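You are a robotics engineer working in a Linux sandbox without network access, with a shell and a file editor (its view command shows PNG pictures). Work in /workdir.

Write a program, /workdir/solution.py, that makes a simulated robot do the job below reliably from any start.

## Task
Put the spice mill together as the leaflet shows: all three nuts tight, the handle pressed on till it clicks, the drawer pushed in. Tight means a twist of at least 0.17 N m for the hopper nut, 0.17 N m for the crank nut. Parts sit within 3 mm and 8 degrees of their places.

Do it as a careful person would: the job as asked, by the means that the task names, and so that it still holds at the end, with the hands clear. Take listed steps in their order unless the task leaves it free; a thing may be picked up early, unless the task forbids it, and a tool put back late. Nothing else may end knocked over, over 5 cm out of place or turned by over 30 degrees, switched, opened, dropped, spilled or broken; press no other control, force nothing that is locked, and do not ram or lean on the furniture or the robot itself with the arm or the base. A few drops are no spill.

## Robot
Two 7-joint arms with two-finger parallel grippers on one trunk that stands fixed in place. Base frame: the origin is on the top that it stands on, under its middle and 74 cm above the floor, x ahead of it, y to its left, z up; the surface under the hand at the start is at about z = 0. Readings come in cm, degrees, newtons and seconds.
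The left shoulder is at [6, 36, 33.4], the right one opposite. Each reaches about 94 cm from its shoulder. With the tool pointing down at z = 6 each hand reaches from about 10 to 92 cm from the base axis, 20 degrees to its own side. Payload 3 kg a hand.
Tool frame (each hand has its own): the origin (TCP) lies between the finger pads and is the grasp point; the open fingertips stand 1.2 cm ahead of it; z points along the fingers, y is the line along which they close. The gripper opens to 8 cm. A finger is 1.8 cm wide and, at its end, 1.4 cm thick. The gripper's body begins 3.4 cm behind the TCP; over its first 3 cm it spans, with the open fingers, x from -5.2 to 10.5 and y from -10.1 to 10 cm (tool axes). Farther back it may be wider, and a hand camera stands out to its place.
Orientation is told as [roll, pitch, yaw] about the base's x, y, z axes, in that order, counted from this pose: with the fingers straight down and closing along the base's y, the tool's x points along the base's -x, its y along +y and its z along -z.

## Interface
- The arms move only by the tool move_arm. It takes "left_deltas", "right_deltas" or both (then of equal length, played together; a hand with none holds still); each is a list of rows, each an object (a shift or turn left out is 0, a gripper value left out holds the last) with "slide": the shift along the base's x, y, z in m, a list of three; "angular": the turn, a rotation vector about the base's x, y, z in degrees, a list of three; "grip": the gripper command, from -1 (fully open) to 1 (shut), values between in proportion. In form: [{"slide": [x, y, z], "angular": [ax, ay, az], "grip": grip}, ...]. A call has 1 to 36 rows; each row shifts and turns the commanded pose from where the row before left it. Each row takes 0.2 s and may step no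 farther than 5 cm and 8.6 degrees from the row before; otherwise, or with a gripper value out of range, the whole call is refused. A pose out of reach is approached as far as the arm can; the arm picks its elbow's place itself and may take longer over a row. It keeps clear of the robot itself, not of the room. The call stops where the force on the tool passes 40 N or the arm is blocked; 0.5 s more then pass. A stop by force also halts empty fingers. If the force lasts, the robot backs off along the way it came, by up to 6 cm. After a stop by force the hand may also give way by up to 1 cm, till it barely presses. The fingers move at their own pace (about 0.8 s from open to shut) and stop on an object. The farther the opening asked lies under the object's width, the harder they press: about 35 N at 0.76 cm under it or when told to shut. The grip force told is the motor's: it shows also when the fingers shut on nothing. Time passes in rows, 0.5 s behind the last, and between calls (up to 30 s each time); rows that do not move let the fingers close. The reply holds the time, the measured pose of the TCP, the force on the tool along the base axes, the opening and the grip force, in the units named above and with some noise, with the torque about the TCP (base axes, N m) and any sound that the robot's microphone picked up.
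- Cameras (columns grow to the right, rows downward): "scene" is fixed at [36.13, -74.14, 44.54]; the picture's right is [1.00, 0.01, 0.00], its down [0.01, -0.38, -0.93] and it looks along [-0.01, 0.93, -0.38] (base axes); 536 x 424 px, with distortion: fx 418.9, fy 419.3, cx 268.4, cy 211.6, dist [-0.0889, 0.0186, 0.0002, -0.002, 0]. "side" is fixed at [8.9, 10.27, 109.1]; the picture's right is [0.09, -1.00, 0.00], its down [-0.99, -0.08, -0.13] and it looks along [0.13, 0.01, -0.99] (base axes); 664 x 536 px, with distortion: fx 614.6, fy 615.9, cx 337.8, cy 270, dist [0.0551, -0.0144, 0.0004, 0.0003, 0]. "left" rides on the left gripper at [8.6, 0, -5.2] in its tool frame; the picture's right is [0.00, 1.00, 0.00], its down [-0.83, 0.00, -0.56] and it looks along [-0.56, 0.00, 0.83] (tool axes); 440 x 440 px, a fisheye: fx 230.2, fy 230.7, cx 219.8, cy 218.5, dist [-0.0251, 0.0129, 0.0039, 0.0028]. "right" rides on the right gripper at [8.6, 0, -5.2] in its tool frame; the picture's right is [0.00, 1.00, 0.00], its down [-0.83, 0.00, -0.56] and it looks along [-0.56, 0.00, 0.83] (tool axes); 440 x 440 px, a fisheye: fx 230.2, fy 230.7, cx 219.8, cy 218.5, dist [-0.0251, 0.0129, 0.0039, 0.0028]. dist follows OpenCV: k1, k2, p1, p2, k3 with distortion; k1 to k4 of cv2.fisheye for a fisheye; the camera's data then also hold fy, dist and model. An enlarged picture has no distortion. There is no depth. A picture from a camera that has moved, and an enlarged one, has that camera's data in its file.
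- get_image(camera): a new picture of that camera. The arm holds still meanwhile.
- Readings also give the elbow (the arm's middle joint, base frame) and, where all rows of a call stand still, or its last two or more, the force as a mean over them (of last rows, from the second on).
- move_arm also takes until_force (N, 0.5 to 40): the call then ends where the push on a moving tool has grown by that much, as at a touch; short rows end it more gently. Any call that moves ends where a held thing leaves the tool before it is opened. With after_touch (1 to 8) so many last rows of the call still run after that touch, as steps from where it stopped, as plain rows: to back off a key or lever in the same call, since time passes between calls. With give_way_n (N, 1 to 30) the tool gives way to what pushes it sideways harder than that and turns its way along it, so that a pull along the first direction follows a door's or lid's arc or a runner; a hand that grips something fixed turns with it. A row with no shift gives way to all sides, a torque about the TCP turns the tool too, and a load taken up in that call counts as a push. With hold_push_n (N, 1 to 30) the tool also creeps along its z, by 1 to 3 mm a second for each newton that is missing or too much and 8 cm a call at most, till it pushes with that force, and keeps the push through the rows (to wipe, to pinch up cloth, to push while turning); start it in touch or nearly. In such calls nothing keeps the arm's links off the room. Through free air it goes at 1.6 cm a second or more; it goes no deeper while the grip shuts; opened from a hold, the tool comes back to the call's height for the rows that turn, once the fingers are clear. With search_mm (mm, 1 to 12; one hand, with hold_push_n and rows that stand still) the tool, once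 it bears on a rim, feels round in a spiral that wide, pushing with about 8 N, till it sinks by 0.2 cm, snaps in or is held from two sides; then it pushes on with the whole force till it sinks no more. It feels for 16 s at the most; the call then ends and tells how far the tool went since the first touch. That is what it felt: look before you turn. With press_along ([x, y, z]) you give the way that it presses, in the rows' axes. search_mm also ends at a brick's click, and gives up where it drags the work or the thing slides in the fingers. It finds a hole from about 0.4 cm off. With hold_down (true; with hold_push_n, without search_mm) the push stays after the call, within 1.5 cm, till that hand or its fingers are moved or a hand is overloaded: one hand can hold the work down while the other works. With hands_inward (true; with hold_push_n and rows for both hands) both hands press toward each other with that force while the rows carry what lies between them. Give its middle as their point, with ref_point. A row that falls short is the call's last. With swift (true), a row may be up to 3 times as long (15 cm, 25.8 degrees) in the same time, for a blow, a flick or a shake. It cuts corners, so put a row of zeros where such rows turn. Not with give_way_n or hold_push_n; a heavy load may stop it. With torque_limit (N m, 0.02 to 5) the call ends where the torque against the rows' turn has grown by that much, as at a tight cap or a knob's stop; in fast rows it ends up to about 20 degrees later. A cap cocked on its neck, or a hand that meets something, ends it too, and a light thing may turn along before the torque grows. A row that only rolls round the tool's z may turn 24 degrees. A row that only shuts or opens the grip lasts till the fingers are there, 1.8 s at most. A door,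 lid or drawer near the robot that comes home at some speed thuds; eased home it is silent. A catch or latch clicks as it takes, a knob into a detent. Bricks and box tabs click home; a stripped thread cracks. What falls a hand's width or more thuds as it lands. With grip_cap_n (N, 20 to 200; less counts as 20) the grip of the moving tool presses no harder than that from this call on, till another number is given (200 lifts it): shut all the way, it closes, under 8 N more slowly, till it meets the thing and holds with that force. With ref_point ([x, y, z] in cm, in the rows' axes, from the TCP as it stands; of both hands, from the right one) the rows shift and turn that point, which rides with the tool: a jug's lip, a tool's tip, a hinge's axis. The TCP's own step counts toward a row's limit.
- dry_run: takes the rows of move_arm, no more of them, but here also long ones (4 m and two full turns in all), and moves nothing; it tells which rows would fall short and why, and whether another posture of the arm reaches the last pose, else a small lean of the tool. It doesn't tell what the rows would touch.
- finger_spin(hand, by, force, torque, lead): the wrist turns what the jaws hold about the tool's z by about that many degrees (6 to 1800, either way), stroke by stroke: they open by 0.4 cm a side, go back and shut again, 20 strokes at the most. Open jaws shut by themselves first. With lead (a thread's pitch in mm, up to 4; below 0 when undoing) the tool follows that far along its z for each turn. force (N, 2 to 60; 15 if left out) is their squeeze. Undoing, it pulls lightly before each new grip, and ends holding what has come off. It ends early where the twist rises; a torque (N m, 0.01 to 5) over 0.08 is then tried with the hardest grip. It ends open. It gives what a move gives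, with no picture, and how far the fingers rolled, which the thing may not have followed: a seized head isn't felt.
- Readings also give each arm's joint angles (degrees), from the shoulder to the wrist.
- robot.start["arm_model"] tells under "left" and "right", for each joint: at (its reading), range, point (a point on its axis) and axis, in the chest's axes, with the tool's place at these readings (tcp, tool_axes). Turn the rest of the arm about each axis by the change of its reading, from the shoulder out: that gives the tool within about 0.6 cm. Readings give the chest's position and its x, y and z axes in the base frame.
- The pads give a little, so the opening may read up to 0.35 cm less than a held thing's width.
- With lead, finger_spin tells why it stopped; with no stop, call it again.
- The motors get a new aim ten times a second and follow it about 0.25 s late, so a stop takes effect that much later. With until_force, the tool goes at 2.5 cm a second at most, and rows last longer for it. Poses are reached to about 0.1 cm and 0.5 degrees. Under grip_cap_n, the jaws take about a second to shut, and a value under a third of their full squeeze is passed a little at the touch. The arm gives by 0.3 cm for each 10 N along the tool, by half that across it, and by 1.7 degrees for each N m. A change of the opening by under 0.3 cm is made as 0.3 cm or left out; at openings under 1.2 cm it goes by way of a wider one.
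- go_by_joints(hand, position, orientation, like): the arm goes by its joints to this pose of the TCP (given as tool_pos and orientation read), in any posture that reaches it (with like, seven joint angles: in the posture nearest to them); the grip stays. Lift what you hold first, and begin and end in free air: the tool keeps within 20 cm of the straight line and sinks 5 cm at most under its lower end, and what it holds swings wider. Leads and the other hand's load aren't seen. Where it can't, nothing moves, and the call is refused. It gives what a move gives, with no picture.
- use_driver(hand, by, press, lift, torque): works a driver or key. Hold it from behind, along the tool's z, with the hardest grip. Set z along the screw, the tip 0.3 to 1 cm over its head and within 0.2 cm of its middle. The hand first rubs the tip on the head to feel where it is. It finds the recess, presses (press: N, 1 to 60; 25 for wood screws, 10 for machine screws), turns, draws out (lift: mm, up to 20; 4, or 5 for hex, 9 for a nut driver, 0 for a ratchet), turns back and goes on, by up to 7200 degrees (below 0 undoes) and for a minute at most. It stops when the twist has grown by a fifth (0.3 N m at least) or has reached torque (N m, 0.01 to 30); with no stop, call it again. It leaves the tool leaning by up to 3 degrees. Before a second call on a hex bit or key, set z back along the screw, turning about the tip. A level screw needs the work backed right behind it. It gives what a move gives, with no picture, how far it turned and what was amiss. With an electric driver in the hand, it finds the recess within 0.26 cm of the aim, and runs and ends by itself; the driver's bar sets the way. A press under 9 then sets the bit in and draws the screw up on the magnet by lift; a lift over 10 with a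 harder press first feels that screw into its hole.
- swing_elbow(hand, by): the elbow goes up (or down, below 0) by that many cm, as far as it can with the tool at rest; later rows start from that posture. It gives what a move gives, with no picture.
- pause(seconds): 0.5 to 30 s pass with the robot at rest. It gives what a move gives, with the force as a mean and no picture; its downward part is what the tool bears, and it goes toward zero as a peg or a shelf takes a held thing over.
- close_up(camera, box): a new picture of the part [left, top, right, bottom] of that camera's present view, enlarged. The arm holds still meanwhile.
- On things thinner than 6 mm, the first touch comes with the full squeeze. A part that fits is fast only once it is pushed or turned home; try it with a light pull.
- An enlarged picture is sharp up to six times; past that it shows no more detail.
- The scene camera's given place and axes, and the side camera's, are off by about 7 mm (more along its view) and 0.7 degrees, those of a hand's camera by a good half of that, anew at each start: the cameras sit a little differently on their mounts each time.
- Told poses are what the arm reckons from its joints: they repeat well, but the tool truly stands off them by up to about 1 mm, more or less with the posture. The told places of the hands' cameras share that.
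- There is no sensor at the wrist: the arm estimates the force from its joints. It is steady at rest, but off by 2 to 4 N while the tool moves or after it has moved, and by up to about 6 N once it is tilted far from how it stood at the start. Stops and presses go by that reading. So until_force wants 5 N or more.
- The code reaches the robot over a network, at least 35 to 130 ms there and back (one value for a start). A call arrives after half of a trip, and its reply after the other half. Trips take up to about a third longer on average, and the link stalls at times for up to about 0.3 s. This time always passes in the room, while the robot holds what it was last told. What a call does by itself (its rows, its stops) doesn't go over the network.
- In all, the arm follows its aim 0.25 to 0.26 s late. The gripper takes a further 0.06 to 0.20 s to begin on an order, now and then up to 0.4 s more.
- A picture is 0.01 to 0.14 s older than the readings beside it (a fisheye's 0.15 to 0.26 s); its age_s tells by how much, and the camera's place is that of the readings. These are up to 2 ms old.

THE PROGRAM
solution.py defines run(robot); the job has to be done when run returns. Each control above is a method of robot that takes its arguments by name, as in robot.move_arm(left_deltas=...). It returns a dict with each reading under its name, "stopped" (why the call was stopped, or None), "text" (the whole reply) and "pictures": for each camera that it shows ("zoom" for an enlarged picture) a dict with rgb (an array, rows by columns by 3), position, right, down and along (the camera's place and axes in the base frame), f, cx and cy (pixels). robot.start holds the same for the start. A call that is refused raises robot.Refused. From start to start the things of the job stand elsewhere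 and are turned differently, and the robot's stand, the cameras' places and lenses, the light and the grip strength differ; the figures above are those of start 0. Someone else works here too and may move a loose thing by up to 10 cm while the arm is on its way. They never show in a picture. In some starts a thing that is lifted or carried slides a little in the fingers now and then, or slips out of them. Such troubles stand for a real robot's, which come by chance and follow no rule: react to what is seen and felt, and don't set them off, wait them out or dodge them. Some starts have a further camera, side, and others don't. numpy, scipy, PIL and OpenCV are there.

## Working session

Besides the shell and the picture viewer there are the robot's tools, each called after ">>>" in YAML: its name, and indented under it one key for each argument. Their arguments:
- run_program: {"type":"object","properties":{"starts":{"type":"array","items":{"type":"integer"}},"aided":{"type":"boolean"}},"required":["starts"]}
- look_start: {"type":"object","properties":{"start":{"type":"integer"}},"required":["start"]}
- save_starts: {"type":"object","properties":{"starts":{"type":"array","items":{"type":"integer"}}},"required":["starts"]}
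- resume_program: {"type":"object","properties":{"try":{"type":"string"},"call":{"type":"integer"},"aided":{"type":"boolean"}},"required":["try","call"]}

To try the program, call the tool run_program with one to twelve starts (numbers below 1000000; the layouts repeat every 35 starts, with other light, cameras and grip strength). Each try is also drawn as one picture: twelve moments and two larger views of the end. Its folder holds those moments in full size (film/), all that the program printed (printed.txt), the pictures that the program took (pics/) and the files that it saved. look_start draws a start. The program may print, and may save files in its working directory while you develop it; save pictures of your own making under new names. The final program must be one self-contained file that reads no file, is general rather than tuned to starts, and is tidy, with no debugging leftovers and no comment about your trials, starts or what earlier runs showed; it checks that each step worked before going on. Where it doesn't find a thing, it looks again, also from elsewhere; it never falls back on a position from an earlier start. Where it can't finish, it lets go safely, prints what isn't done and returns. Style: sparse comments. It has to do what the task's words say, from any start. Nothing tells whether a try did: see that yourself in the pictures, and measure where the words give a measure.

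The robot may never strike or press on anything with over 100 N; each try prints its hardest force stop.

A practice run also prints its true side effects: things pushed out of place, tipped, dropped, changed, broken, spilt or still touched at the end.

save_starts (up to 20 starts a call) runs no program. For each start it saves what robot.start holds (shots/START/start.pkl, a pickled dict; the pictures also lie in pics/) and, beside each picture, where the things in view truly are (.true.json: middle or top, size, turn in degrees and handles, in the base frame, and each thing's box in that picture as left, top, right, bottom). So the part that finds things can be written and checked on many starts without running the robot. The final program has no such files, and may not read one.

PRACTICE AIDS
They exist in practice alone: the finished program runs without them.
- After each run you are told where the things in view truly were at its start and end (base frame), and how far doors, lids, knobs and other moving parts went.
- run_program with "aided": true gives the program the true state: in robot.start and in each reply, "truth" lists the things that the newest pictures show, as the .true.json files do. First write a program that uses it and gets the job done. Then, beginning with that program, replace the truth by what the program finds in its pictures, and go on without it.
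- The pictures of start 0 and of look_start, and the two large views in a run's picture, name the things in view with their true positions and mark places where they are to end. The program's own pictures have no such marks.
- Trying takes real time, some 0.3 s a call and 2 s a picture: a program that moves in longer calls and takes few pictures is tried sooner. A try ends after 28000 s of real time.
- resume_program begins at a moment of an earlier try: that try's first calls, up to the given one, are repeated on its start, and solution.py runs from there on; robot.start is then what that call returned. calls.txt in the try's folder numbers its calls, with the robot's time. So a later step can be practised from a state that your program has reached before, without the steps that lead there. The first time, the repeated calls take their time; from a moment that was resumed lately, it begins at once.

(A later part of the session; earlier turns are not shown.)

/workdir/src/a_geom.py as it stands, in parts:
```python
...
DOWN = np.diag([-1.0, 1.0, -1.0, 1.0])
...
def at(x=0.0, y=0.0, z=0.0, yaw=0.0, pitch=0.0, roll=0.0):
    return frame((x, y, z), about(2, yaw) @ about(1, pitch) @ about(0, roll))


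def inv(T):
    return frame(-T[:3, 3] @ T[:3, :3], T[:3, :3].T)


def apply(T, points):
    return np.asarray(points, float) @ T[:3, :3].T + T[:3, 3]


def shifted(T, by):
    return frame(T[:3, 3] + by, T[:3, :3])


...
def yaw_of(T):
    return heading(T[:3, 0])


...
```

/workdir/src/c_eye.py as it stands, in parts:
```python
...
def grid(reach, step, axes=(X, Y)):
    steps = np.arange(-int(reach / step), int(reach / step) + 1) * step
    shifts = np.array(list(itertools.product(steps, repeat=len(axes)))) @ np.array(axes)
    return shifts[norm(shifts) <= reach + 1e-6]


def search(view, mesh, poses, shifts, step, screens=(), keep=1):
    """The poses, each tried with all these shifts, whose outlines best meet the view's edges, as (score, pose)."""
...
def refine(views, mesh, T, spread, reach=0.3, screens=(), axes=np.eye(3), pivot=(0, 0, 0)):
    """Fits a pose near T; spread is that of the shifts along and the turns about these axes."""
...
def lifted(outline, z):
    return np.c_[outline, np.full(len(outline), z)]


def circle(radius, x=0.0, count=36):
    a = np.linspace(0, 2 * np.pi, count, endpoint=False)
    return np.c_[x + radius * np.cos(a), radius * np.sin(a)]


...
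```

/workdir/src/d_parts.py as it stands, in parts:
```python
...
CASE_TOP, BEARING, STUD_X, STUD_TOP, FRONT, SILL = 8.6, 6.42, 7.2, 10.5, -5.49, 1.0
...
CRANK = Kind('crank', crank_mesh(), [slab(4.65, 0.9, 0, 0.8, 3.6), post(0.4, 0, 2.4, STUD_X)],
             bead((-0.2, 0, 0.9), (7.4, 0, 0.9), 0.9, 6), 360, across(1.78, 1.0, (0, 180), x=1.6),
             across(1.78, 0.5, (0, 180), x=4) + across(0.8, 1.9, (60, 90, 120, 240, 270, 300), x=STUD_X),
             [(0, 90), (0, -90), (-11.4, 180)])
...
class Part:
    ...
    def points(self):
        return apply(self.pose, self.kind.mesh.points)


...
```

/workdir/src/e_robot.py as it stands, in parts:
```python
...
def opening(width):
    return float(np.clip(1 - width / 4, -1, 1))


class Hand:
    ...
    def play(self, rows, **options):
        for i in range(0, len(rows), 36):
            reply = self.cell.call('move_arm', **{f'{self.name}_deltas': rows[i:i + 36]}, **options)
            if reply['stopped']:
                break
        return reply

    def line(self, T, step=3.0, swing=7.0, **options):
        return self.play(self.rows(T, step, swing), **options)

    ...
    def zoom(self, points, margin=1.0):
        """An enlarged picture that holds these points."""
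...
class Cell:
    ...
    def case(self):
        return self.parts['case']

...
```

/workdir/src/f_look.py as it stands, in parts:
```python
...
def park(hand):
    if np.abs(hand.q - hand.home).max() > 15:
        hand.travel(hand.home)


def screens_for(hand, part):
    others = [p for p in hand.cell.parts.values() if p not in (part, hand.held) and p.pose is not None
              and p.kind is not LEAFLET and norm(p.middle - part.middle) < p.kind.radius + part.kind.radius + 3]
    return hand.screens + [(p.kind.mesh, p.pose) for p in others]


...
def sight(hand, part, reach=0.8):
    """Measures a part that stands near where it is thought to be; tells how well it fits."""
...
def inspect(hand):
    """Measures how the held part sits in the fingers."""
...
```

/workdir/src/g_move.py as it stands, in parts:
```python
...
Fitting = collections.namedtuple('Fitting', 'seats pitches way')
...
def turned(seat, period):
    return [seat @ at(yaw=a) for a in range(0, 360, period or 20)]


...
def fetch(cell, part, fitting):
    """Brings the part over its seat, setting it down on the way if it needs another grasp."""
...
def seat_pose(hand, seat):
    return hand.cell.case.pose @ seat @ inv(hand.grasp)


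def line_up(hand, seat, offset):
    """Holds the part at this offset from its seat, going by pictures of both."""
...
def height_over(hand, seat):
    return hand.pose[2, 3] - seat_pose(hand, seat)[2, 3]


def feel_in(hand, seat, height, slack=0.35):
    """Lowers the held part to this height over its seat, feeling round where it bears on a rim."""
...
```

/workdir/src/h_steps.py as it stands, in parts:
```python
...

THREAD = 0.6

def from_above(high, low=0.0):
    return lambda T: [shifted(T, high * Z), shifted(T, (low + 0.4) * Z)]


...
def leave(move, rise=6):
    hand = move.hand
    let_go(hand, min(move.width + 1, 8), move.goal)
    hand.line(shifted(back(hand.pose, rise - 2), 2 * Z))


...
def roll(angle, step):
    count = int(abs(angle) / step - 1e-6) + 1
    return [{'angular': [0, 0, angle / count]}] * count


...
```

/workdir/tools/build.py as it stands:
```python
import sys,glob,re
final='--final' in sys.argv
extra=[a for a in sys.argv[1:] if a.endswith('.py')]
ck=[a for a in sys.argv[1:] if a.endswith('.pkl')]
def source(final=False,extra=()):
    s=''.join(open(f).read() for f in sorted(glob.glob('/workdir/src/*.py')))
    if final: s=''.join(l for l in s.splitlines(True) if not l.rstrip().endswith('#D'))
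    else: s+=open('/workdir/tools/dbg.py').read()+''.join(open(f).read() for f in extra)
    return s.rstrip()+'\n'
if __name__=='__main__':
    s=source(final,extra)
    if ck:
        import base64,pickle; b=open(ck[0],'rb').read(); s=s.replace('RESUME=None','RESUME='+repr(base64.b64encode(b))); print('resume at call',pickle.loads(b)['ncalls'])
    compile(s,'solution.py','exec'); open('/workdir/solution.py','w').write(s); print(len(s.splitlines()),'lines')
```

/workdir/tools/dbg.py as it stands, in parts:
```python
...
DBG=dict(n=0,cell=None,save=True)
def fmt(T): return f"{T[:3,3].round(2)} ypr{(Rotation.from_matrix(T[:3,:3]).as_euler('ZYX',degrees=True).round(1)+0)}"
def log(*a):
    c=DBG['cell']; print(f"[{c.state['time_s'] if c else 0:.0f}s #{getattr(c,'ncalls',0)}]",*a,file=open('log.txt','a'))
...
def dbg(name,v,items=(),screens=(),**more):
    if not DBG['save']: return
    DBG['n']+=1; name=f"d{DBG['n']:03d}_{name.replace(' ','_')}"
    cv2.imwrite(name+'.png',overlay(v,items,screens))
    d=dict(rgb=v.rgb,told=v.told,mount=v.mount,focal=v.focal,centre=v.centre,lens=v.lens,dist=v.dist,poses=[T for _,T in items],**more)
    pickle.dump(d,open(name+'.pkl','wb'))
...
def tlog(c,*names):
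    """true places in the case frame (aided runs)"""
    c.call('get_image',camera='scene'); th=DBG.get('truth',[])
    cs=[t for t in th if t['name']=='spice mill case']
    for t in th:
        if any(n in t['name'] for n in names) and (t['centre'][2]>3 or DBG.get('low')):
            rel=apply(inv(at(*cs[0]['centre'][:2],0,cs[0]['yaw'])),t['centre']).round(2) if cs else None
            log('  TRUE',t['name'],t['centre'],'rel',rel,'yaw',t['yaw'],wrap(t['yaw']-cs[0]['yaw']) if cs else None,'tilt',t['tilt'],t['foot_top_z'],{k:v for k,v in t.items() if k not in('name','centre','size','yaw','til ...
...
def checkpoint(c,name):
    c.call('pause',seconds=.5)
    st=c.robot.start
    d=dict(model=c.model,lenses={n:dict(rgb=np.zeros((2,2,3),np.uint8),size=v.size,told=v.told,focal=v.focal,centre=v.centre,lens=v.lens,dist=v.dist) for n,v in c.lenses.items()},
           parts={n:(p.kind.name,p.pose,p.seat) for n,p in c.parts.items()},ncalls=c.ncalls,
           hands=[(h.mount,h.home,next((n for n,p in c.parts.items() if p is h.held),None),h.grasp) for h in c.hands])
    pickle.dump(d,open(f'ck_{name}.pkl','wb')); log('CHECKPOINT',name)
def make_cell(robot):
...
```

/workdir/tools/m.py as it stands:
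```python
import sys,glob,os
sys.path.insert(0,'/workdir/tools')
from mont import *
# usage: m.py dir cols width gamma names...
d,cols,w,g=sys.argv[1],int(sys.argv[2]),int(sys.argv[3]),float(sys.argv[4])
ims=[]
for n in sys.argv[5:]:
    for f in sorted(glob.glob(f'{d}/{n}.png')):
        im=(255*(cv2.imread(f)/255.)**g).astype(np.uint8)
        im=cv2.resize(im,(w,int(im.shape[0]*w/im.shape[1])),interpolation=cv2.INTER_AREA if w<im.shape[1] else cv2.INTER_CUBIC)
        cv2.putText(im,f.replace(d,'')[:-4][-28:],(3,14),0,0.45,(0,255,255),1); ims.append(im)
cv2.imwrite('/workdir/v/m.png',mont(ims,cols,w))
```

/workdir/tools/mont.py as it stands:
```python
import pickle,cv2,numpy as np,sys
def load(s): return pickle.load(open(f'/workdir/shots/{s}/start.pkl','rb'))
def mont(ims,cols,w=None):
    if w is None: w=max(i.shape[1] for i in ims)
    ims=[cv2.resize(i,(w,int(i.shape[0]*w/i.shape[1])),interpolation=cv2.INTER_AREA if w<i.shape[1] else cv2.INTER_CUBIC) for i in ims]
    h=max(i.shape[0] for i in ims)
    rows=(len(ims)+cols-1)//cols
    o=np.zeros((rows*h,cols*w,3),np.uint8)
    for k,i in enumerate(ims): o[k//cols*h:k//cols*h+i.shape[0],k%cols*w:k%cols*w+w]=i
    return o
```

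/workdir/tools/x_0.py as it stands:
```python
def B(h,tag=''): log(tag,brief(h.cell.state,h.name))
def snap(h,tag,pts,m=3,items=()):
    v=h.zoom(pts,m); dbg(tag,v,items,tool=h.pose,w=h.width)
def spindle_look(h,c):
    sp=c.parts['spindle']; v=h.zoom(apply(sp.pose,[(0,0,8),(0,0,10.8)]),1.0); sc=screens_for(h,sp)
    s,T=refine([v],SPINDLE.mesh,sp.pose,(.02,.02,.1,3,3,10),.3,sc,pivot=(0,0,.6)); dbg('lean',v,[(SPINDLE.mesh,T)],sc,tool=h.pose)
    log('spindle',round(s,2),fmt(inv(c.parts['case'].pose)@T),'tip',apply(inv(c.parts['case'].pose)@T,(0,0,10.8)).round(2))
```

>>> resume_program:
  try: "022_start18"
  call: 333
  aided: true

```text
start 18: the program ran to its end; ended at 632 s after 97 calls; force stops 0; side effects: none; picture: runs/024_start18/film.png
truly, at the start (base frame, cm): spice mill case middle [39.4, -2.6, 5.3], turned -96.0 degrees; burr spindle middle [36.2, 16.2, 6.2], turned -88.0 degrees; burr ring middle [47.6, 14.1, 1.2], turned 113.0 degrees; mill hopper middle [19.0, 20.9, 2.3], turned 60.0 degrees; spindle collar middle [44.1, 26.8, 0.6], turned 174.0 degrees; mill crank middle [28.8, -35.9, 1.2], turned 15.0 degrees; mill drawer middle [43.9, -23.3, 1.9], turned 21.0 degrees; hopper nut middle [32.8, -19.4, 0.7], turned 101.0 degrees; hopper nut middle [22.7, -27.3, 0.7], turned 83.0 degrees; crank nut middle [18.0, -42.0, 1.0], turned 37.0 degrees; crank handle middle [24.0, -21.3, 1.3], turned 124.0 degrees; mill leaflet middle [63.5, 0.1, 13.3], turned -93.0 degrees; spindle holder middle [36.2, 16.2, 0.9], turned -88.0 degrees
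truly, at the end (base frame, cm): spice mill case middle [39.4, -2.7, 5.3], turned -97.0 degrees; burr ring middle [39.4, -2.7, 8.2], turned 23.0 degrees; mill hopper middle [39.4, -2.7, 10.9], turned 84.0 degrees; spindle collar middle [39.4, -2.7, 13.7], turned 134.0 degrees; mill crank middle [42.7, -4.2, 15.5], turned -25.0 degrees; mill drawer middle [43.9, -23.3, 1.9], turned 21.0 degrees; hopper nut middle [38.5, -9.8, 9.7], turned 101.0 degrees; hopper nut middle [22.7, -27.3, 0.7], turned 83.0 degrees; crank nut middle [39.5, -2.7, 16.1], turned -141.0 degrees; crank handle middle [24.0, -21.3, 1.3], turned 124.0 degrees; mill leaflet middle [63.5, 0.1, 13.3], turned -93.0 degrees; spindle holder middle [36.1, 16.2, 0.9], turned -88.0 degrees
```

```bash
cd /workdir; cut -c1-200 runs/024_start18/log.txt | head -90
```

```text
[446s #335] stop 1.46 right [44.45 -7.85 14.1 ] ypr[135. -60.   0.] [  11.   23.    2.  119.   47.   83. -148.] 45 [39.5  -2.9  16.83] ypr[-30.   0.   0.]
[476s #345] stroke 90 pos[39.44, -2.78, 16.8] o[-0.3, 0.3, -75.1] F[0.8, 3.9, 0.8] M[-0.09, 0.3, 0.15] w2.4 g35.1
[481s #347] stroke 180 pos[39.43, -2.79, 16.78] o[-0.3, 0.2, -74.9] F[-0.7, 4.1, 0.5] M[-0.25, 0.06, 0.1] w2.38 g34.8
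[486s #349] stroke 271 pos[39.39, -2.8, 16.74] o[-0.2, 0.2, -75.6] F[-0.1, 1.7, -2.0] M[-0.13, 0.36, 0.04] w2.38 g35.2
[490s #351] stroke 361 pos[39.41, -2.77, 16.76] o[-0.2, 0.2, -75.3] F[-0.7, 3.5, -0.9] M[-0.32, 0.29, 0.1] w2.38 g35.2
[495s #353] stroke 451 pos[39.43, -2.76, 16.79] o[-0.3, 0.4, -75.4] F[0.5, 2.9, 0.4] M[-0.16, 0.41, 0.32] w2.38 g35.7
[499s #355] stroke 541 pos[39.46, -2.76, 16.8] o[-0.4, 0.2, -75.1] F[-0.8, -1.3, 0.8] M[-0.17, 0.3, 0.01] w2.38 g34.8
[504s #357] stroke 632 pos[39.41, -2.75, 16.81] o[-0.2, 0.1, -75.5] F[-0.4, 2.0, 0.3] M[0.11, 0.36, 0.19] w2.38 g35.3
[509s #359] stroke 722 pos[39.44, -2.73, 16.82] o[-0.5, 0.0, -75.3] F[-2.1, 1.1, 0.8] M[-0.16, 0.23, 0.26] w2.36 g34.7
[513s #361] stroke 812 pos[39.41, -2.74, 16.78] o[-0.3, 0.3, -75.3] F[-0.1, 3.5, -0.9] M[-0.34, 0.23, 0.2] w2.38 g34.7
[518s #363] stroke 903 pos[39.38, -2.74, 16.81] o[-0.2, 0.4, -75.2] F[2.0, 0.6, -0.5] M[-0.26, 0.26, 0.15] w2.36 g35.0
[522s #365] stroke 993 pos[39.41, -2.74, 16.81] o[-0.4, 0.4, -75.1] F[1.1, -0.3, -0.4] M[-0.15, 0.3, 0.1] w2.38 g35.6
[527s #367] stroke 1083 pos[39.4, -2.73, 16.86] o[-0.4, 0.1, -75.4] F[1.8, 0.7, 0.0] M[-0.33, 0.32, 0.0] w2.38 g34.7
[532s #369] stroke 1173 pos[39.45, -2.72, 16.79] o[-0.1, 0.2, -75.0] F[-0.1, -1.8, -2.0] M[-0.05, 0.18, 0.09] w2.38 g34.7
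[538s #371] stroke 1263 pos[39.38, -2.71, 16.83] o[-0.1, -0.1, -75.1] F[1.5, 0.1, -0.2] M[-0.15, 0.24, 0.11] w2.38 g34.9
[542s #373] stroke 1353 pos[39.4, -2.74, 16.79] o[-0.2, 0.1, -75.1] F[-0.2, -1.2, -1.0] M[-0.02, 0.26, 0.26] w2.38 g35.4
[547s #375] stroke 1443 pos[39.38, -2.71, 16.78] o[0.0, 0.3, -75.0] F[1.6, 1.6, -0.2] M[-0.4, 0.32, 0.17] w2.38 g34.8
[551s #377] stroke 1533 pos[39.4, -2.7, 16.8] o[-0.1, 0.0, -75.0] F[2.1, -0.1, -2.2] M[-0.17, 0.3, 0.19] w2.38 g34.4
[556s #379] stroke 1624 pos[39.38, -2.7, 16.75] o[-0.1, 0.3, -75.3] F[1.4, 2.1, -1.5] M[-0.13, 0.48, 0.16] w2.38 g35.2
[562s #381] stroke 1714 pos[39.39, -2.77, 16.89] o[-0.1, 0.1, -75.0] F[1.5, 0.8, -0.1] M[-0.24, 0.32, 0.03] w2.39 g35.1
[567s #383] stroke 1804 pos[39.4, -2.68, 16.86] o[-0.4, 0.2, -75.5] F[0.5, 1.6, -0.6] M[-0.18, 0.24, 0.16] w2.39 g35.4
[572s #385] stroke 1894 pos[39.43, -2.66, 16.8] o[0.1, 0.0, -75.2] F[1.5, -0.1, 0.1] M[0.04, 0.16, 0.03] w2.39 g34.8
[576s #387] stroke 1985 pos[39.4, -2.71, 16.78] o[0.0, 0.0, -75.4] F[0.4, 2.0, -0.4] M[-0.24, 0.32, 0.28] w2.39 g34.7
[581s #389] stroke 2075 pos[39.37, -2.69, 16.81] o[-0.3, 0.0, -75.2] F[-0.1, -0.4, 0.0] M[-0.29, 0.23, 0.06] w2.4 g35.1
[586s #391] stroke 2165 pos[39.4, -2.67, 16.81] o[0.1, -0.1, -75.3] F[1.4, -0.4, -1.4] M[-0.23, 0.36, 0.23] w2.4 g35.2
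[590s #393] stroke 2255 pos[39.39, -2.63, 16.85] o[0.0, -0.1, -74.8] F[1.5, 0.8, -0.8] M[-0.27, 0.16, 0.19] w2.4 g35.1
[595s #395] stroke 2345 pos[39.44, -2.66, 16.81] o[-0.2, 0.4, -75.2] F[1.7, 2.0, -1.1] M[-0.38, 0.01, 0.24] w2.36 g34.6
[600s #397] move_arm says ['stopped in row 8 (left hand): the torque grew by the amount asked; the commanded pose is now the measured one']
[600s #397] stroke 2435 pos[39.45, -2.6, 16.82] o[-0.2, -0.1, -74.5] F[1.7, -0.5, -0.7] M[-0.14, 0.2, 0.21] w2.36 g35.4
[626s #425] twists 0.1 [0.27 0.35 0.22 0.24 0.03 0.18 0.41 0.3  0.32 0.33 0.27 0.35]
[629s #427] True
[629s #428]   TRUE mill crank [42.7, -4.2, 15.5] rel [ 1.09  3.46 15.5 ] yaw -25.0 72.0 tilt 1 [14.2, 16.7] {}
[629s #428]   TRUE crank nut [39.5, -2.7, 16.1] rel [-0.01  0.1  16.1 ] yaw -141.0 -44.0 tilt 1 [15.1, 17.1] {}
[632s #430] CHECKPOINT captight
```

View /workdir/runs/024_start18/film.png

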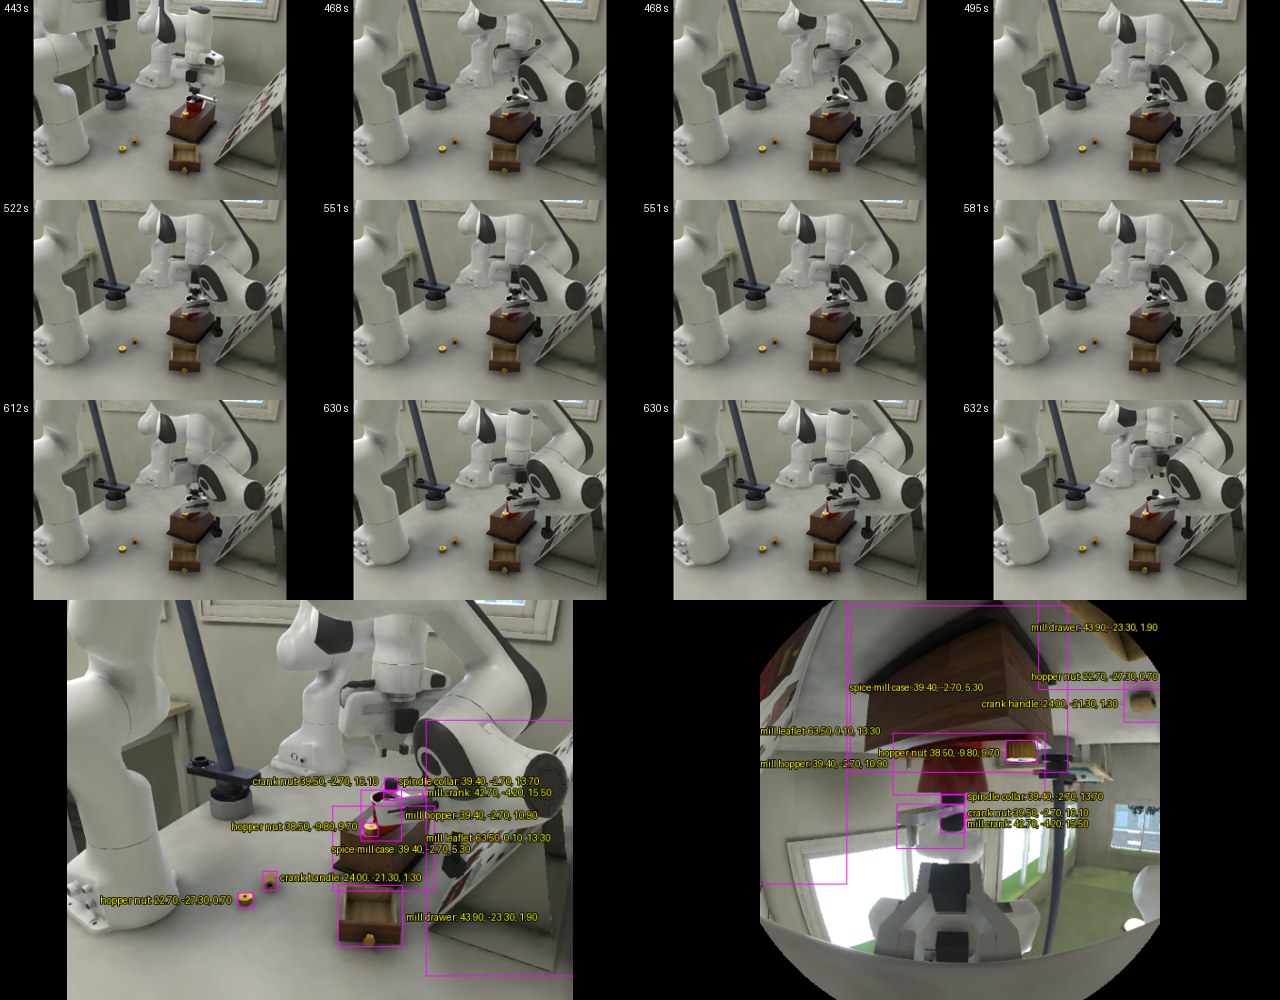

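```bash
cd /workdir; cat >> src/h_steps.py <<'E'


def crank_turn(hand):
    """Measures which way the fitted crank points."""
    cell, crank = hand.cell, hand.cell.parts['crank']
    hub = cell.case.pose @ at(z=CRANK_FOOT)
    view, screens = hand.zoom(apply(hub, lifted(circle(8.5), 1))), screens_for(hand, crank)
    poses = [hub @ at(yaw=yaw, pitch=droop) for yaw in range(0, 360, 4) for droop in (0, 11)]
    found = search(view, CRANK.mesh, poses, grid(0.2, 0.2), 0.25, screens)
    score, pose = refine([view], CRANK.mesh, found[0][1], (0.1, 0.1, 0.1, 2, 2, 4), 0.3, screens)
    log('crank', round(score, 2), fmt(inv(hub) @ pose))  #D
    dbg('crank', view, [(CRANK.mesh, pose)], screens)  #D
    crank.seat = at(z=CRANK_FOOT, yaw=yaw_of(inv(hub) @ pose))
    crank.pose = cell.case.pose @ crank.seat
    return yaw_of(crank.seat)


def swing_crank(hand, angle):
    """Turns the crank clockwise by its tight nut; the hand stands over the nut."""
    middle = hand.pose
    middle[:3, 3] = hand.cell.parts['crank nut'].pose[:3, 3] + 1.7 * Z
    count = int(abs(angle) / 90) + 1
    for _ in range(count):
        hand.line(middle @ at(yaw=-angle / count / 2), 1.0, 8)
        hand.play([{'grip': 1}] + roll(-angle / count, 8) + [{}, {'grip': opening(3.4)}])
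    hand.line(shifted(middle, 6 * Z))
E
sed -i 's/^THREAD = 0.6/THREAD, CRANK_FOOT = 0.6, 14.35/' src/h_steps.py
cat > tools/x_2.py <<'E'
def run(robot):
    c=make_cell(robot); L,R=c.hands; P=c.parts; h=L; cap=P['crank nut']; cap.pose[:2,3]=39.4,-2.68
    park(R); h.line(at(39.4,-2.68,23,-30)@DOWN); sight(h,c.case)
    a=crank_turn(h); swing_crank(h,a%360); crank_turn(h); tlog(c,'crank'); checkpoint(c,'turned')
    p=P['handle']; seat=P['crank'].seat@at(STUD_X,0,.78)
    m=fetch(c,p,Fitting(turned(seat,0),(0,20,50,70,80,90),from_above(4,.6))); h=m.hand
    crank_turn(h); snap(h,'over',apply(c.case.pose@seat,[(0,0,0),(0,0,7)]),2)
    line_up(h,m.goal,2.0*Z); checkpoint(c,'hover')
    feel_in(h,m.goal,1.0); inspect(h); tlog(c,'crank')
    for f in (6,10,14,20):
        h.play([{}]*12,hold_push_n=f,press_along=[0,0,-1]); B(h,f'{f} {height_over(h,m.goal):.2f}'); tlog(c,'handle','mill crank')
    inspect(h); leave(m); tlog(c,'handle'); checkpoint(c,'handle')
E
python3 tools/build.py tools/x_0.py tools/x_2.py runs/024_start18/ck_captight.pkl
```

```text
resume at call 430
1464 lines
```

>>> resume_program:
  try: "024_start18"
  call: 430
  aided: true

```text
start 18: the program ran to its end; ended at 696 s after 56 calls; force stops 0; side effects: none; picture: runs/025_start18/film.png
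truly, at the start (base frame, cm): spice mill case middle [39.4, -2.6, 5.3], turned -96.0 degrees; burr spindle middle [36.2, 16.2, 6.2], turned -88.0 degrees; burr ring middle [47.6, 14.1, 1.2], turned 113.0 degrees; mill hopper middle [19.0, 20.9, 2.3], turned 60.0 degrees; spindle collar middle [44.1, 26.8, 0.6], turned 174.0 degrees; mill crank middle [28.8, -35.9, 1.2], turned 15.0 degrees; mill drawer middle [43.9, -23.3, 1.9], turned 21.0 degrees; hopper nut middle [32.8, -19.4, 0.7], turned 101.0 degrees; hopper nut middle [22.7, -27.3, 0.7], turned 83.0 degrees; crank nut middle [18.0, -42.0, 1.0], turned 37.0 degrees; crank handle middle [24.0, -21.3, 1.3], turned 124.0 degrees; mill leaflet middle [63.5, 0.1, 13.3], turned -93.0 degrees; spindle holder middle [36.2, 16.2, 0.9], turned -88.0 degrees
truly, at the end (base frame, cm): spice mill case middle [39.4, -2.7, 5.3], turned -97.0 degrees; burr spindle middle [39.4, -2.7, 10.8], turned 168.0 degrees; burr ring middle [39.4, -2.7, 8.2], turned 23.0 degrees; mill hopper middle [39.4, -2.7, 10.9], turned 84.0 degrees; spindle collar middle [39.4, -2.8, 13.7], turned 133.0 degrees; mill crank middle [39.0, -6.4, 15.5], turned -96.0 degrees; mill drawer middle [43.9, -23.3, 1.9], turned 21.0 degrees; hopper nut middle [38.5, -9.8, 9.7], turned 101.0 degrees; hopper nut middle [22.7, -27.3, 0.7], turned 83.0 degrees; crank nut middle [39.4, -2.8, 16.1], turned 148.0 degrees; crank handle middle [38.6, -10.0, 16.8], turned -122.0 degrees; mill leaflet middle [63.5, 0.1, 13.3], turned -93.0 degrees; spindle holder middle [36.1, 16.2, 0.9], turned -88.0 degrees
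```

```bash
cd /workdir; cut -c1-220 runs/025_start18/log.txt | head -90; python3 tools/m.py runs/025_start18 4 440 1 'd0*'
```

```text
[638s #434] sight case 0.73 0.67 [39.36 -2.65 -0.01] ypr[-96.6   0.    0. ] moved [ 0.03 -0.05  0.01] ypr[-0.1  0.   0. ]
[638s #435] crank 0.67 [-0.05  0.15 -0.03] ypr[71.4  0.2  0.1]
[646s #439] crank 0.79 [0.04 0.08 0.02] ypr[-0.6  0.3  0.4]
[646s #440]   TRUE mill crank [38.9, -6.4, 15.5] rel [ 3.73 -0.05 15.5 ] yaw -97.0 0.0 tilt 1 [14.2, 16.7] {}
[646s #440]   TRUE crank nut [39.4, -2.8, 16.1] rel [ 0.1   0.01 16.1 ] yaw 147.0 -116.0 tilt 1 [15.1, 17.1] {}
[648s #441] CHECKPOINT turned
[648s #441] fit plan handle left 2.61 2.6 [-0.34  0.    2.36] ypr[180.  80.   0.]
[654s #446] sight handle 0.59 0.58 [ 25.17 -22.86   1.39] ypr[ -57.2   86.  -180. ] moved [ 0.02 -0.09 -0.2 ] ypr[0.1 0.  1.2]
[662s #452] gripped pos[23.85, -20.88, 1.58] o[0.4, -13.7, -57.0] F[1.4, -0.8, -0.3] M[-0.15, 0.16, 0.24] w2.46 g34.6
[663s #454] inspect handle 0.84 change [-0.05  0.1  -0.18] ypr[-0.2  0.4 -0.1]
[668s #458] crank 0.75 [0.25 0.11 0.03] ypr[-0.4 -0.4  0.1]
[668s #460] sight case 0.63 0.61 [39.36 -2.67 -0.02] ypr[-95.9   0.    0. ] moved [ 0.01  0.01 -0.02] ypr[0.6 0.  0. ]
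[668s #461] inspect handle 0.81 change [ 0.09 -0.04  0.1 ] ypr[0.1 0.1 0. ]
[671s #463] sight case 0.67 0.62 [39.38 -2.72 -0.05] ypr[-95.9   0.    0. ] moved [ 0.05  0.02 -0.02] ypr[0. 0. 0.]
[671s #464] inspect handle 0.83 change [-0.02  0.02  0.04] ypr[0.1 0.  0. ]
[675s #469] aligned pos[38.3, -10.14, 19.46] o[2.7, 79.8, -114.0] F[1.7, -1.5, -1.7] M[0.01, 0.0, 0.04] w2.46 g34.9
[676s #470] CHECKPOINT hover
[678s #471] lowered 0.85 pos[38.31, -10.15, 18.28] o[1.0, 79.5, -115.7] F[0.8, -1.7, -0.3] M[-0.14, -0.07, 0.08] w2.46 g35.4
[678s #472] inspect handle 0.85 change [ 0.01 -0.01 -0.04] ypr[-0.1  0.1  0. ]
[678s #473]   TRUE mill crank [38.9, -6.4, 15.5] rel [ 3.73 -0.05 15.5 ] yaw -97.0 0.0 tilt 1 [14.2, 16.7] {}
[678s #473]   TRUE crank nut [39.4, -2.8, 16.1] rel [ 0.1   0.01 16.1 ] yaw 147.0 -116.0 tilt 1 [15.1, 17.1] {}
[678s #473]   TRUE crank handle [38.4, -9.9, 17.9] rel [ 7.27 -0.12 17.9 ] yaw -122.0 -25.0 tilt 1 [16.2, 19.7] {}
[682s #474] 6 -0.20 pos[38.38, -10.19, 17.22] o[1.5, 79.6, -115.2] F[0.7, -0.4, 5.9] M[-0.06, -0.08, -0.11] w2.46 g35.2
[682s #475]   TRUE mill crank [38.9, -6.4, 15.4] rel [ 3.73 -0.05 15.4 ] yaw -97.0 0.0 tilt 1 [14.2, 16.7] {}
[682s #475]   TRUE crank handle [38.5, -10.0, 16.9] rel [ 7.36 -0.   16.9 ] yaw -122.0 -25.0 tilt 1 [15.1, 18.7] {}
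[685s #476] 10 -0.24 pos[38.38, -10.18, 17.18] o[2.0, 79.6, -114.7] F[0.7, -1.7, 9.7] M[-0.06, -0.06, -0.07] w2.46 g34.9
[685s #477]   TRUE mill crank [38.9, -6.4, 15.4] rel [ 3.73 -0.05 15.4 ] yaw -97.0 0.0 tilt 1 [14.2, 16.7] {}
[685s #477]   TRUE crank handle [38.5, -10.0, 16.8] rel [ 7.36 -0.   16.8 ] yaw -122.0 -25.0 tilt 1 [15.1, 18.6] {}
[688s #478] move_arm says ['heard: snap']
[688s #478] 14 -0.35 pos[38.39, -10.19, 17.07] o[1.9, 79.6, -114.9] F[1.6, -0.3, 12.6] M[0.11, -0.03, -0.08] w2.46 g35.1
[688s #479]   TRUE mill crank [38.9, -6.4, 15.4] rel [ 3.73 -0.05 15.4 ] yaw -97.0 0.0 tilt 1 [14.1, 16.7] {}
[688s #479]   TRUE crank handle [38.5, -10.0, 16.7] rel [ 7.36 -0.   16.7 ] yaw -122.0 -25.0 tilt 1 [15.0, 18.5] {}
[691s #480] 20 -0.41 pos[38.47, -10.25, 17.01] o[3.4, 79.6, -113.3] F[-0.1, 0.3, 20.1] M[0.02, -0.08, 0.01] w2.46 g35.2
[691s #481]   TRUE mill crank [39.0, -6.4, 15.4] rel [ 3.72  0.05 15.4 ] yaw -96.0 1.0 tilt 1 [14.1, 16.7] {}
[691s #481]   TRUE crank handle [38.6, -10.0, 16.7] rel [ 7.34  0.1  16.7 ] yaw -122.0 -25.0 tilt 1 [14.9, 18.5] {}
[691s #482] inspect handle 0.74 change [0.01 0.02 0.01] ypr[0.8 0.6 0.1]
[694s #485]   TRUE crank handle [38.6, -10.0, 16.8] rel [ 7.34  0.1  16.8 ] yaw -122.0 -25.0 tilt 1 [15.0, 18.6] {}
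[696s #486] CHECKPOINT handle
```

View /workdir/v/m.png

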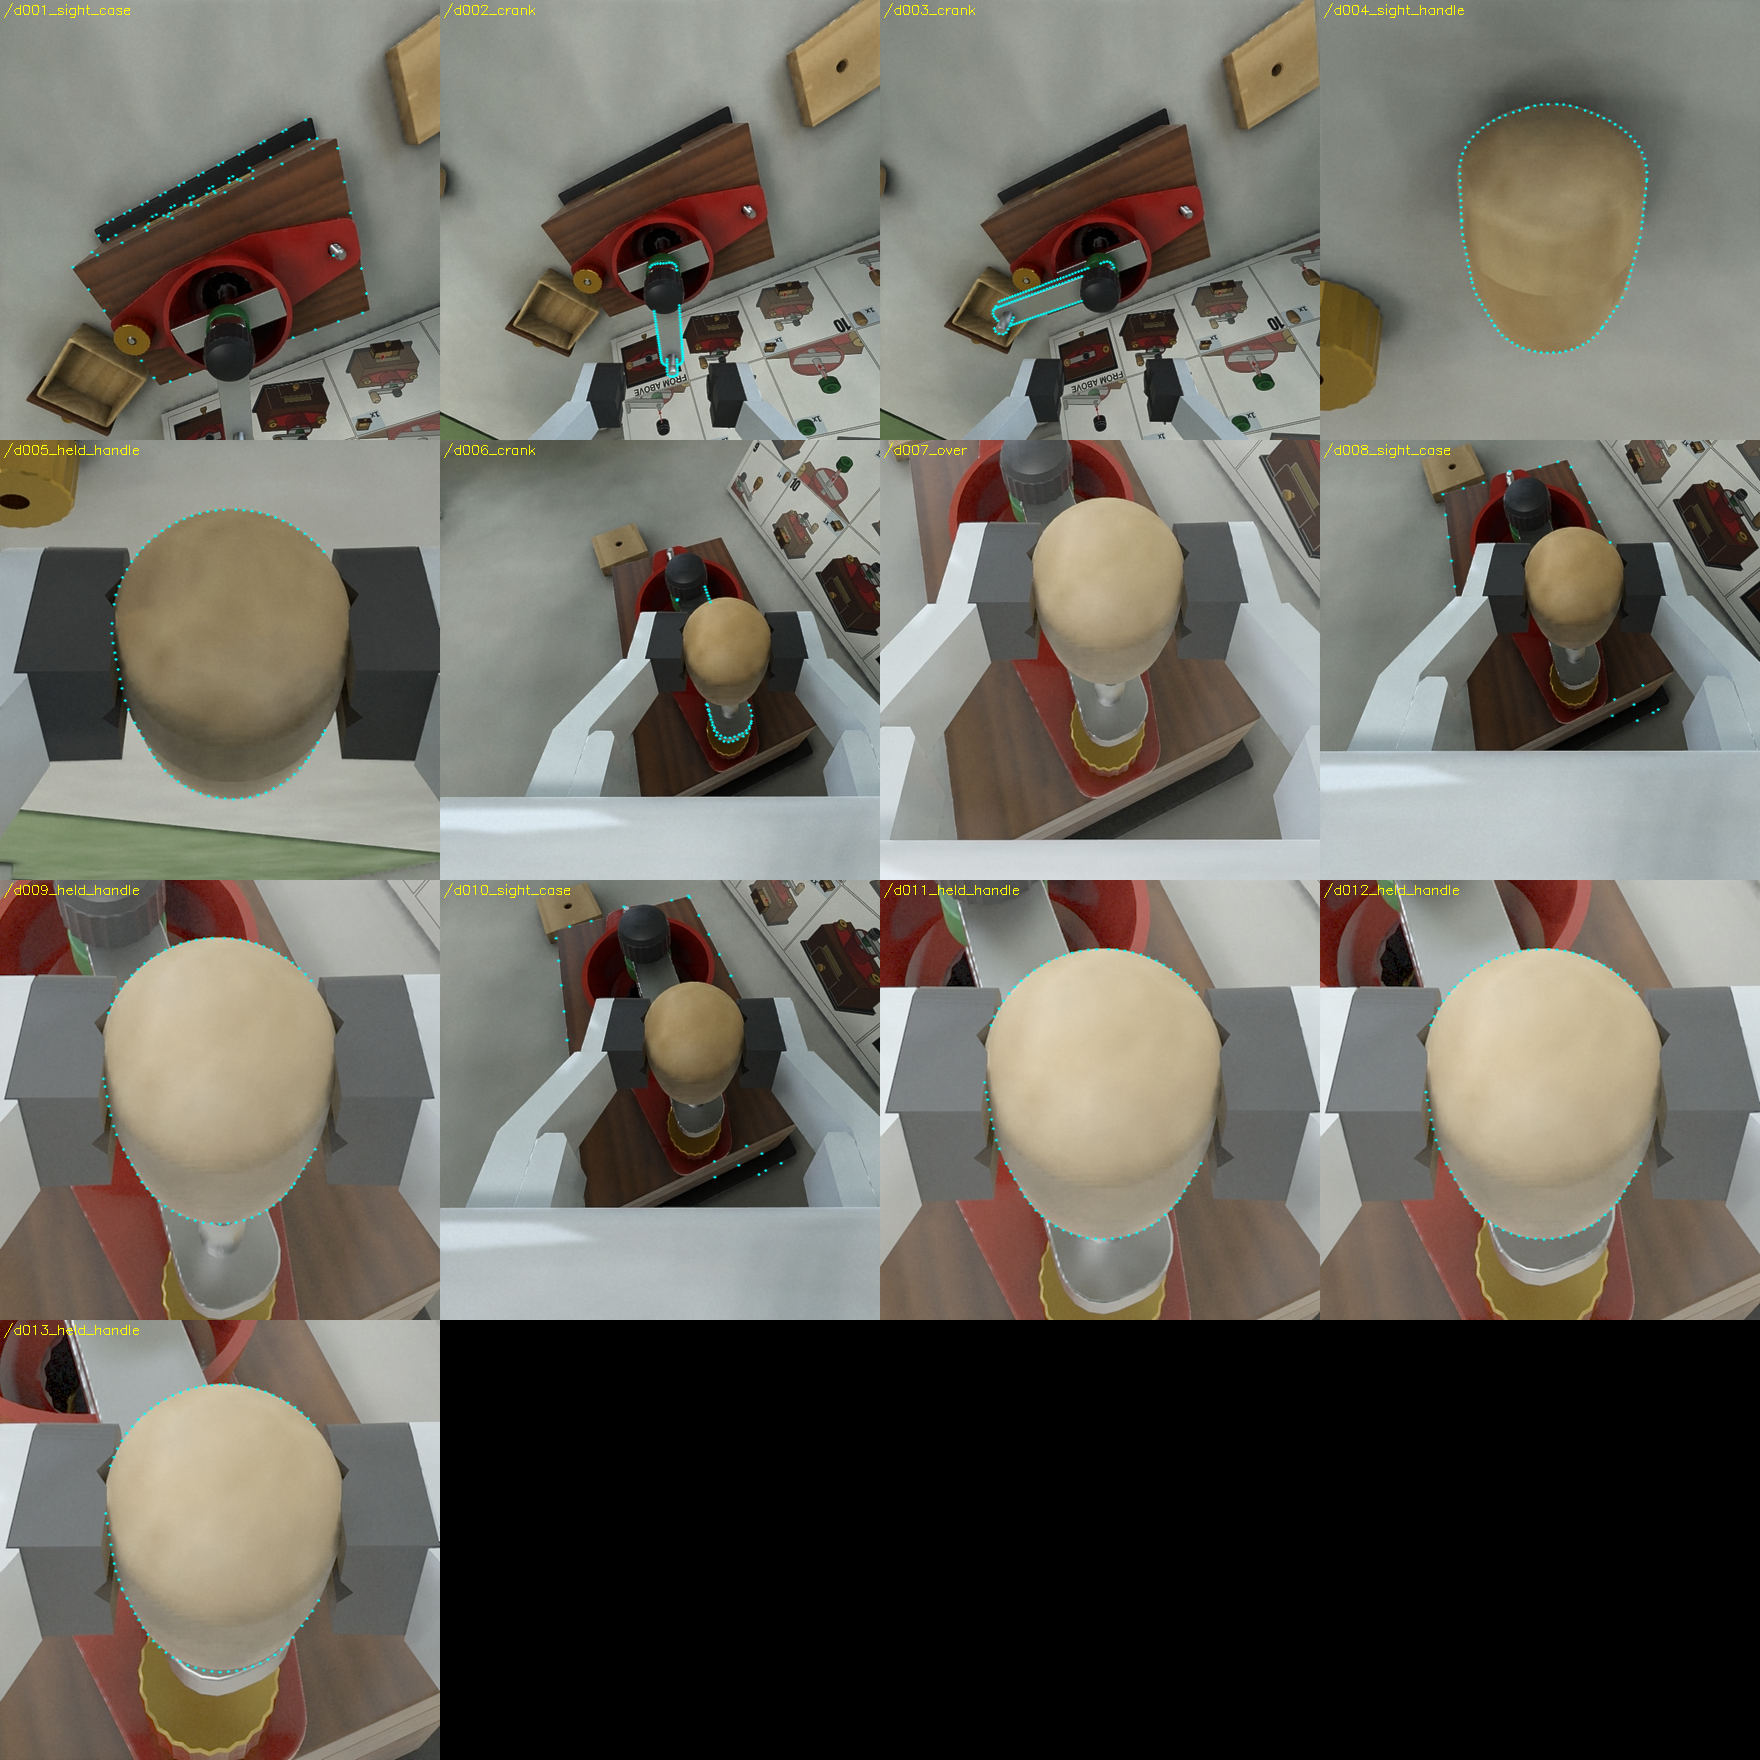

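```bash
cd /workdir
cat > tools/x_2.py <<'E'
def run(robot):
    c=make_cell(robot); L,R=c.hands; P=c.parts; p=P['drawer']; seat=at(0,FRONT,SILL); out=-c.case.pose[:3,1]
    m=fetch(c,p,Fitting([seat],(20,30,45),lambda T:[shifted(T,11*out+3*Z),shifted(T,10.2*out),T])); h=m.hand; DBG['low']=1
    tlog(c,'drawer')
    line_up(h,seat,10.2*out+.15*Z); tlog(c,'drawer'); checkpoint(c,'dover')
    for d in (8,5,2,.5,-.3):
        h.line(shifted(seat_pose(h,seat),d*out+.1*Z),.3,until_force=8); B(h,f'{d}'); tlog(c,'drawer','case')
    inspect(h); leave(m); tlog(c,'drawer','case'); sight(h,p)
E
python3 tools/build.py tools/x_0.py tools/x_2.py runs/025_start18/ck_handle.pkl
```

```text
resume at call 486
1460 lines
```

>>> resume_program:
  try: "025_start18"
  call: 486
  aided: true

```text
start 18: the program crashed; ended at 696 s after 0 calls; force stops 0; side effects: none; picture: runs/026_start18/film.png
truly, at the start (base frame, cm): spice mill case middle [39.4, -2.6, 5.3], turned -96.0 degrees; burr spindle middle [36.2, 16.2, 6.2], turned -88.0 degrees; burr ring middle [47.6, 14.1, 1.2], turned 113.0 degrees; mill hopper middle [19.0, 20.9, 2.3], turned 60.0 degrees; spindle collar middle [44.1, 26.8, 0.6], turned 174.0 degrees; mill crank middle [28.8, -35.9, 1.2], turned 15.0 degrees; mill drawer middle [43.9, -23.3, 1.9], turned 21.0 degrees; hopper nut middle [32.8, -19.4, 0.7], turned 101.0 degrees; hopper nut middle [22.7, -27.3, 0.7], turned 83.0 degrees; crank nut middle [18.0, -42.0, 1.0], turned 37.0 degrees; crank handle middle [24.0, -21.3, 1.3], turned 124.0 degrees; mill leaflet middle [63.5, 0.1, 13.3], turned -93.0 degrees; spindle holder middle [36.2, 16.2, 0.9], turned -88.0 degrees
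truly, at the end (base frame, cm): spice mill case middle [39.4, -2.7, 5.3], turned -97.0 degrees; burr spindle middle [39.4, -2.7, 10.8], turned 168.0 degrees; burr ring middle [39.4, -2.7, 8.2], turned 23.0 degrees; mill hopper middle [39.4, -2.7, 10.9], turned 84.0 degrees; spindle collar middle [39.4, -2.8, 13.7], turned 133.0 degrees; mill crank middle [39.0, -6.4, 15.5], turned -96.0 degrees; mill drawer middle [43.9, -23.3, 1.9], turned 21.0 degrees; hopper nut middle [38.5, -9.8, 9.7], turned 101.0 degrees; hopper nut middle [22.7, -27.3, 0.7], turned 83.0 degrees; crank nut middle [39.4, -2.8, 16.1], turned 148.0 degrees; crank handle middle [38.6, -10.0, 16.8], turned -122.0 degrees; mill leaflet middle [63.5, 0.1, 13.3], turned -93.0 degrees; spindle holder middle [36.1, 16.2, 0.9], turned -88.0 degrees
Traceback (most recent call last):
  File "solution.py", line 1455, in run
    m=fetch(c,p,Fitting([seat],(20,30,45),lambda T:[shifted(T,11*out+3*Z),shifted(T,10.2*out),T])); h=m.hand; DBG['low']=1
  File "solution.py", line 1153, in fetch
    raise Failed(f'no way to bring the {part.kind.name} to its place')
<run_path>.Failed: no way to bring the drawer to its place
```

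```bash
cd /workdir; cut -c1-220 runs/026_start18/log.txt | head -90; python3 tools/m.py runs/026_start18 4 400 1 'd0*'
```

```text
cut: runs/026_start18/log.txt: No such file or directory
Traceback (most recent call last):
  File "/workdir/tools/m.py", line 12, in <module>
    cv2.imwrite('/workdir/v/m.png',mont(ims,cols,w))
                                   ~~~~^^^^^^^^^^^^
  File "/workdir/tools/mont.py", line 6, in mont
    h=max(i.shape[0] for i in ims)
ValueError: max() iterable argument is empty
```

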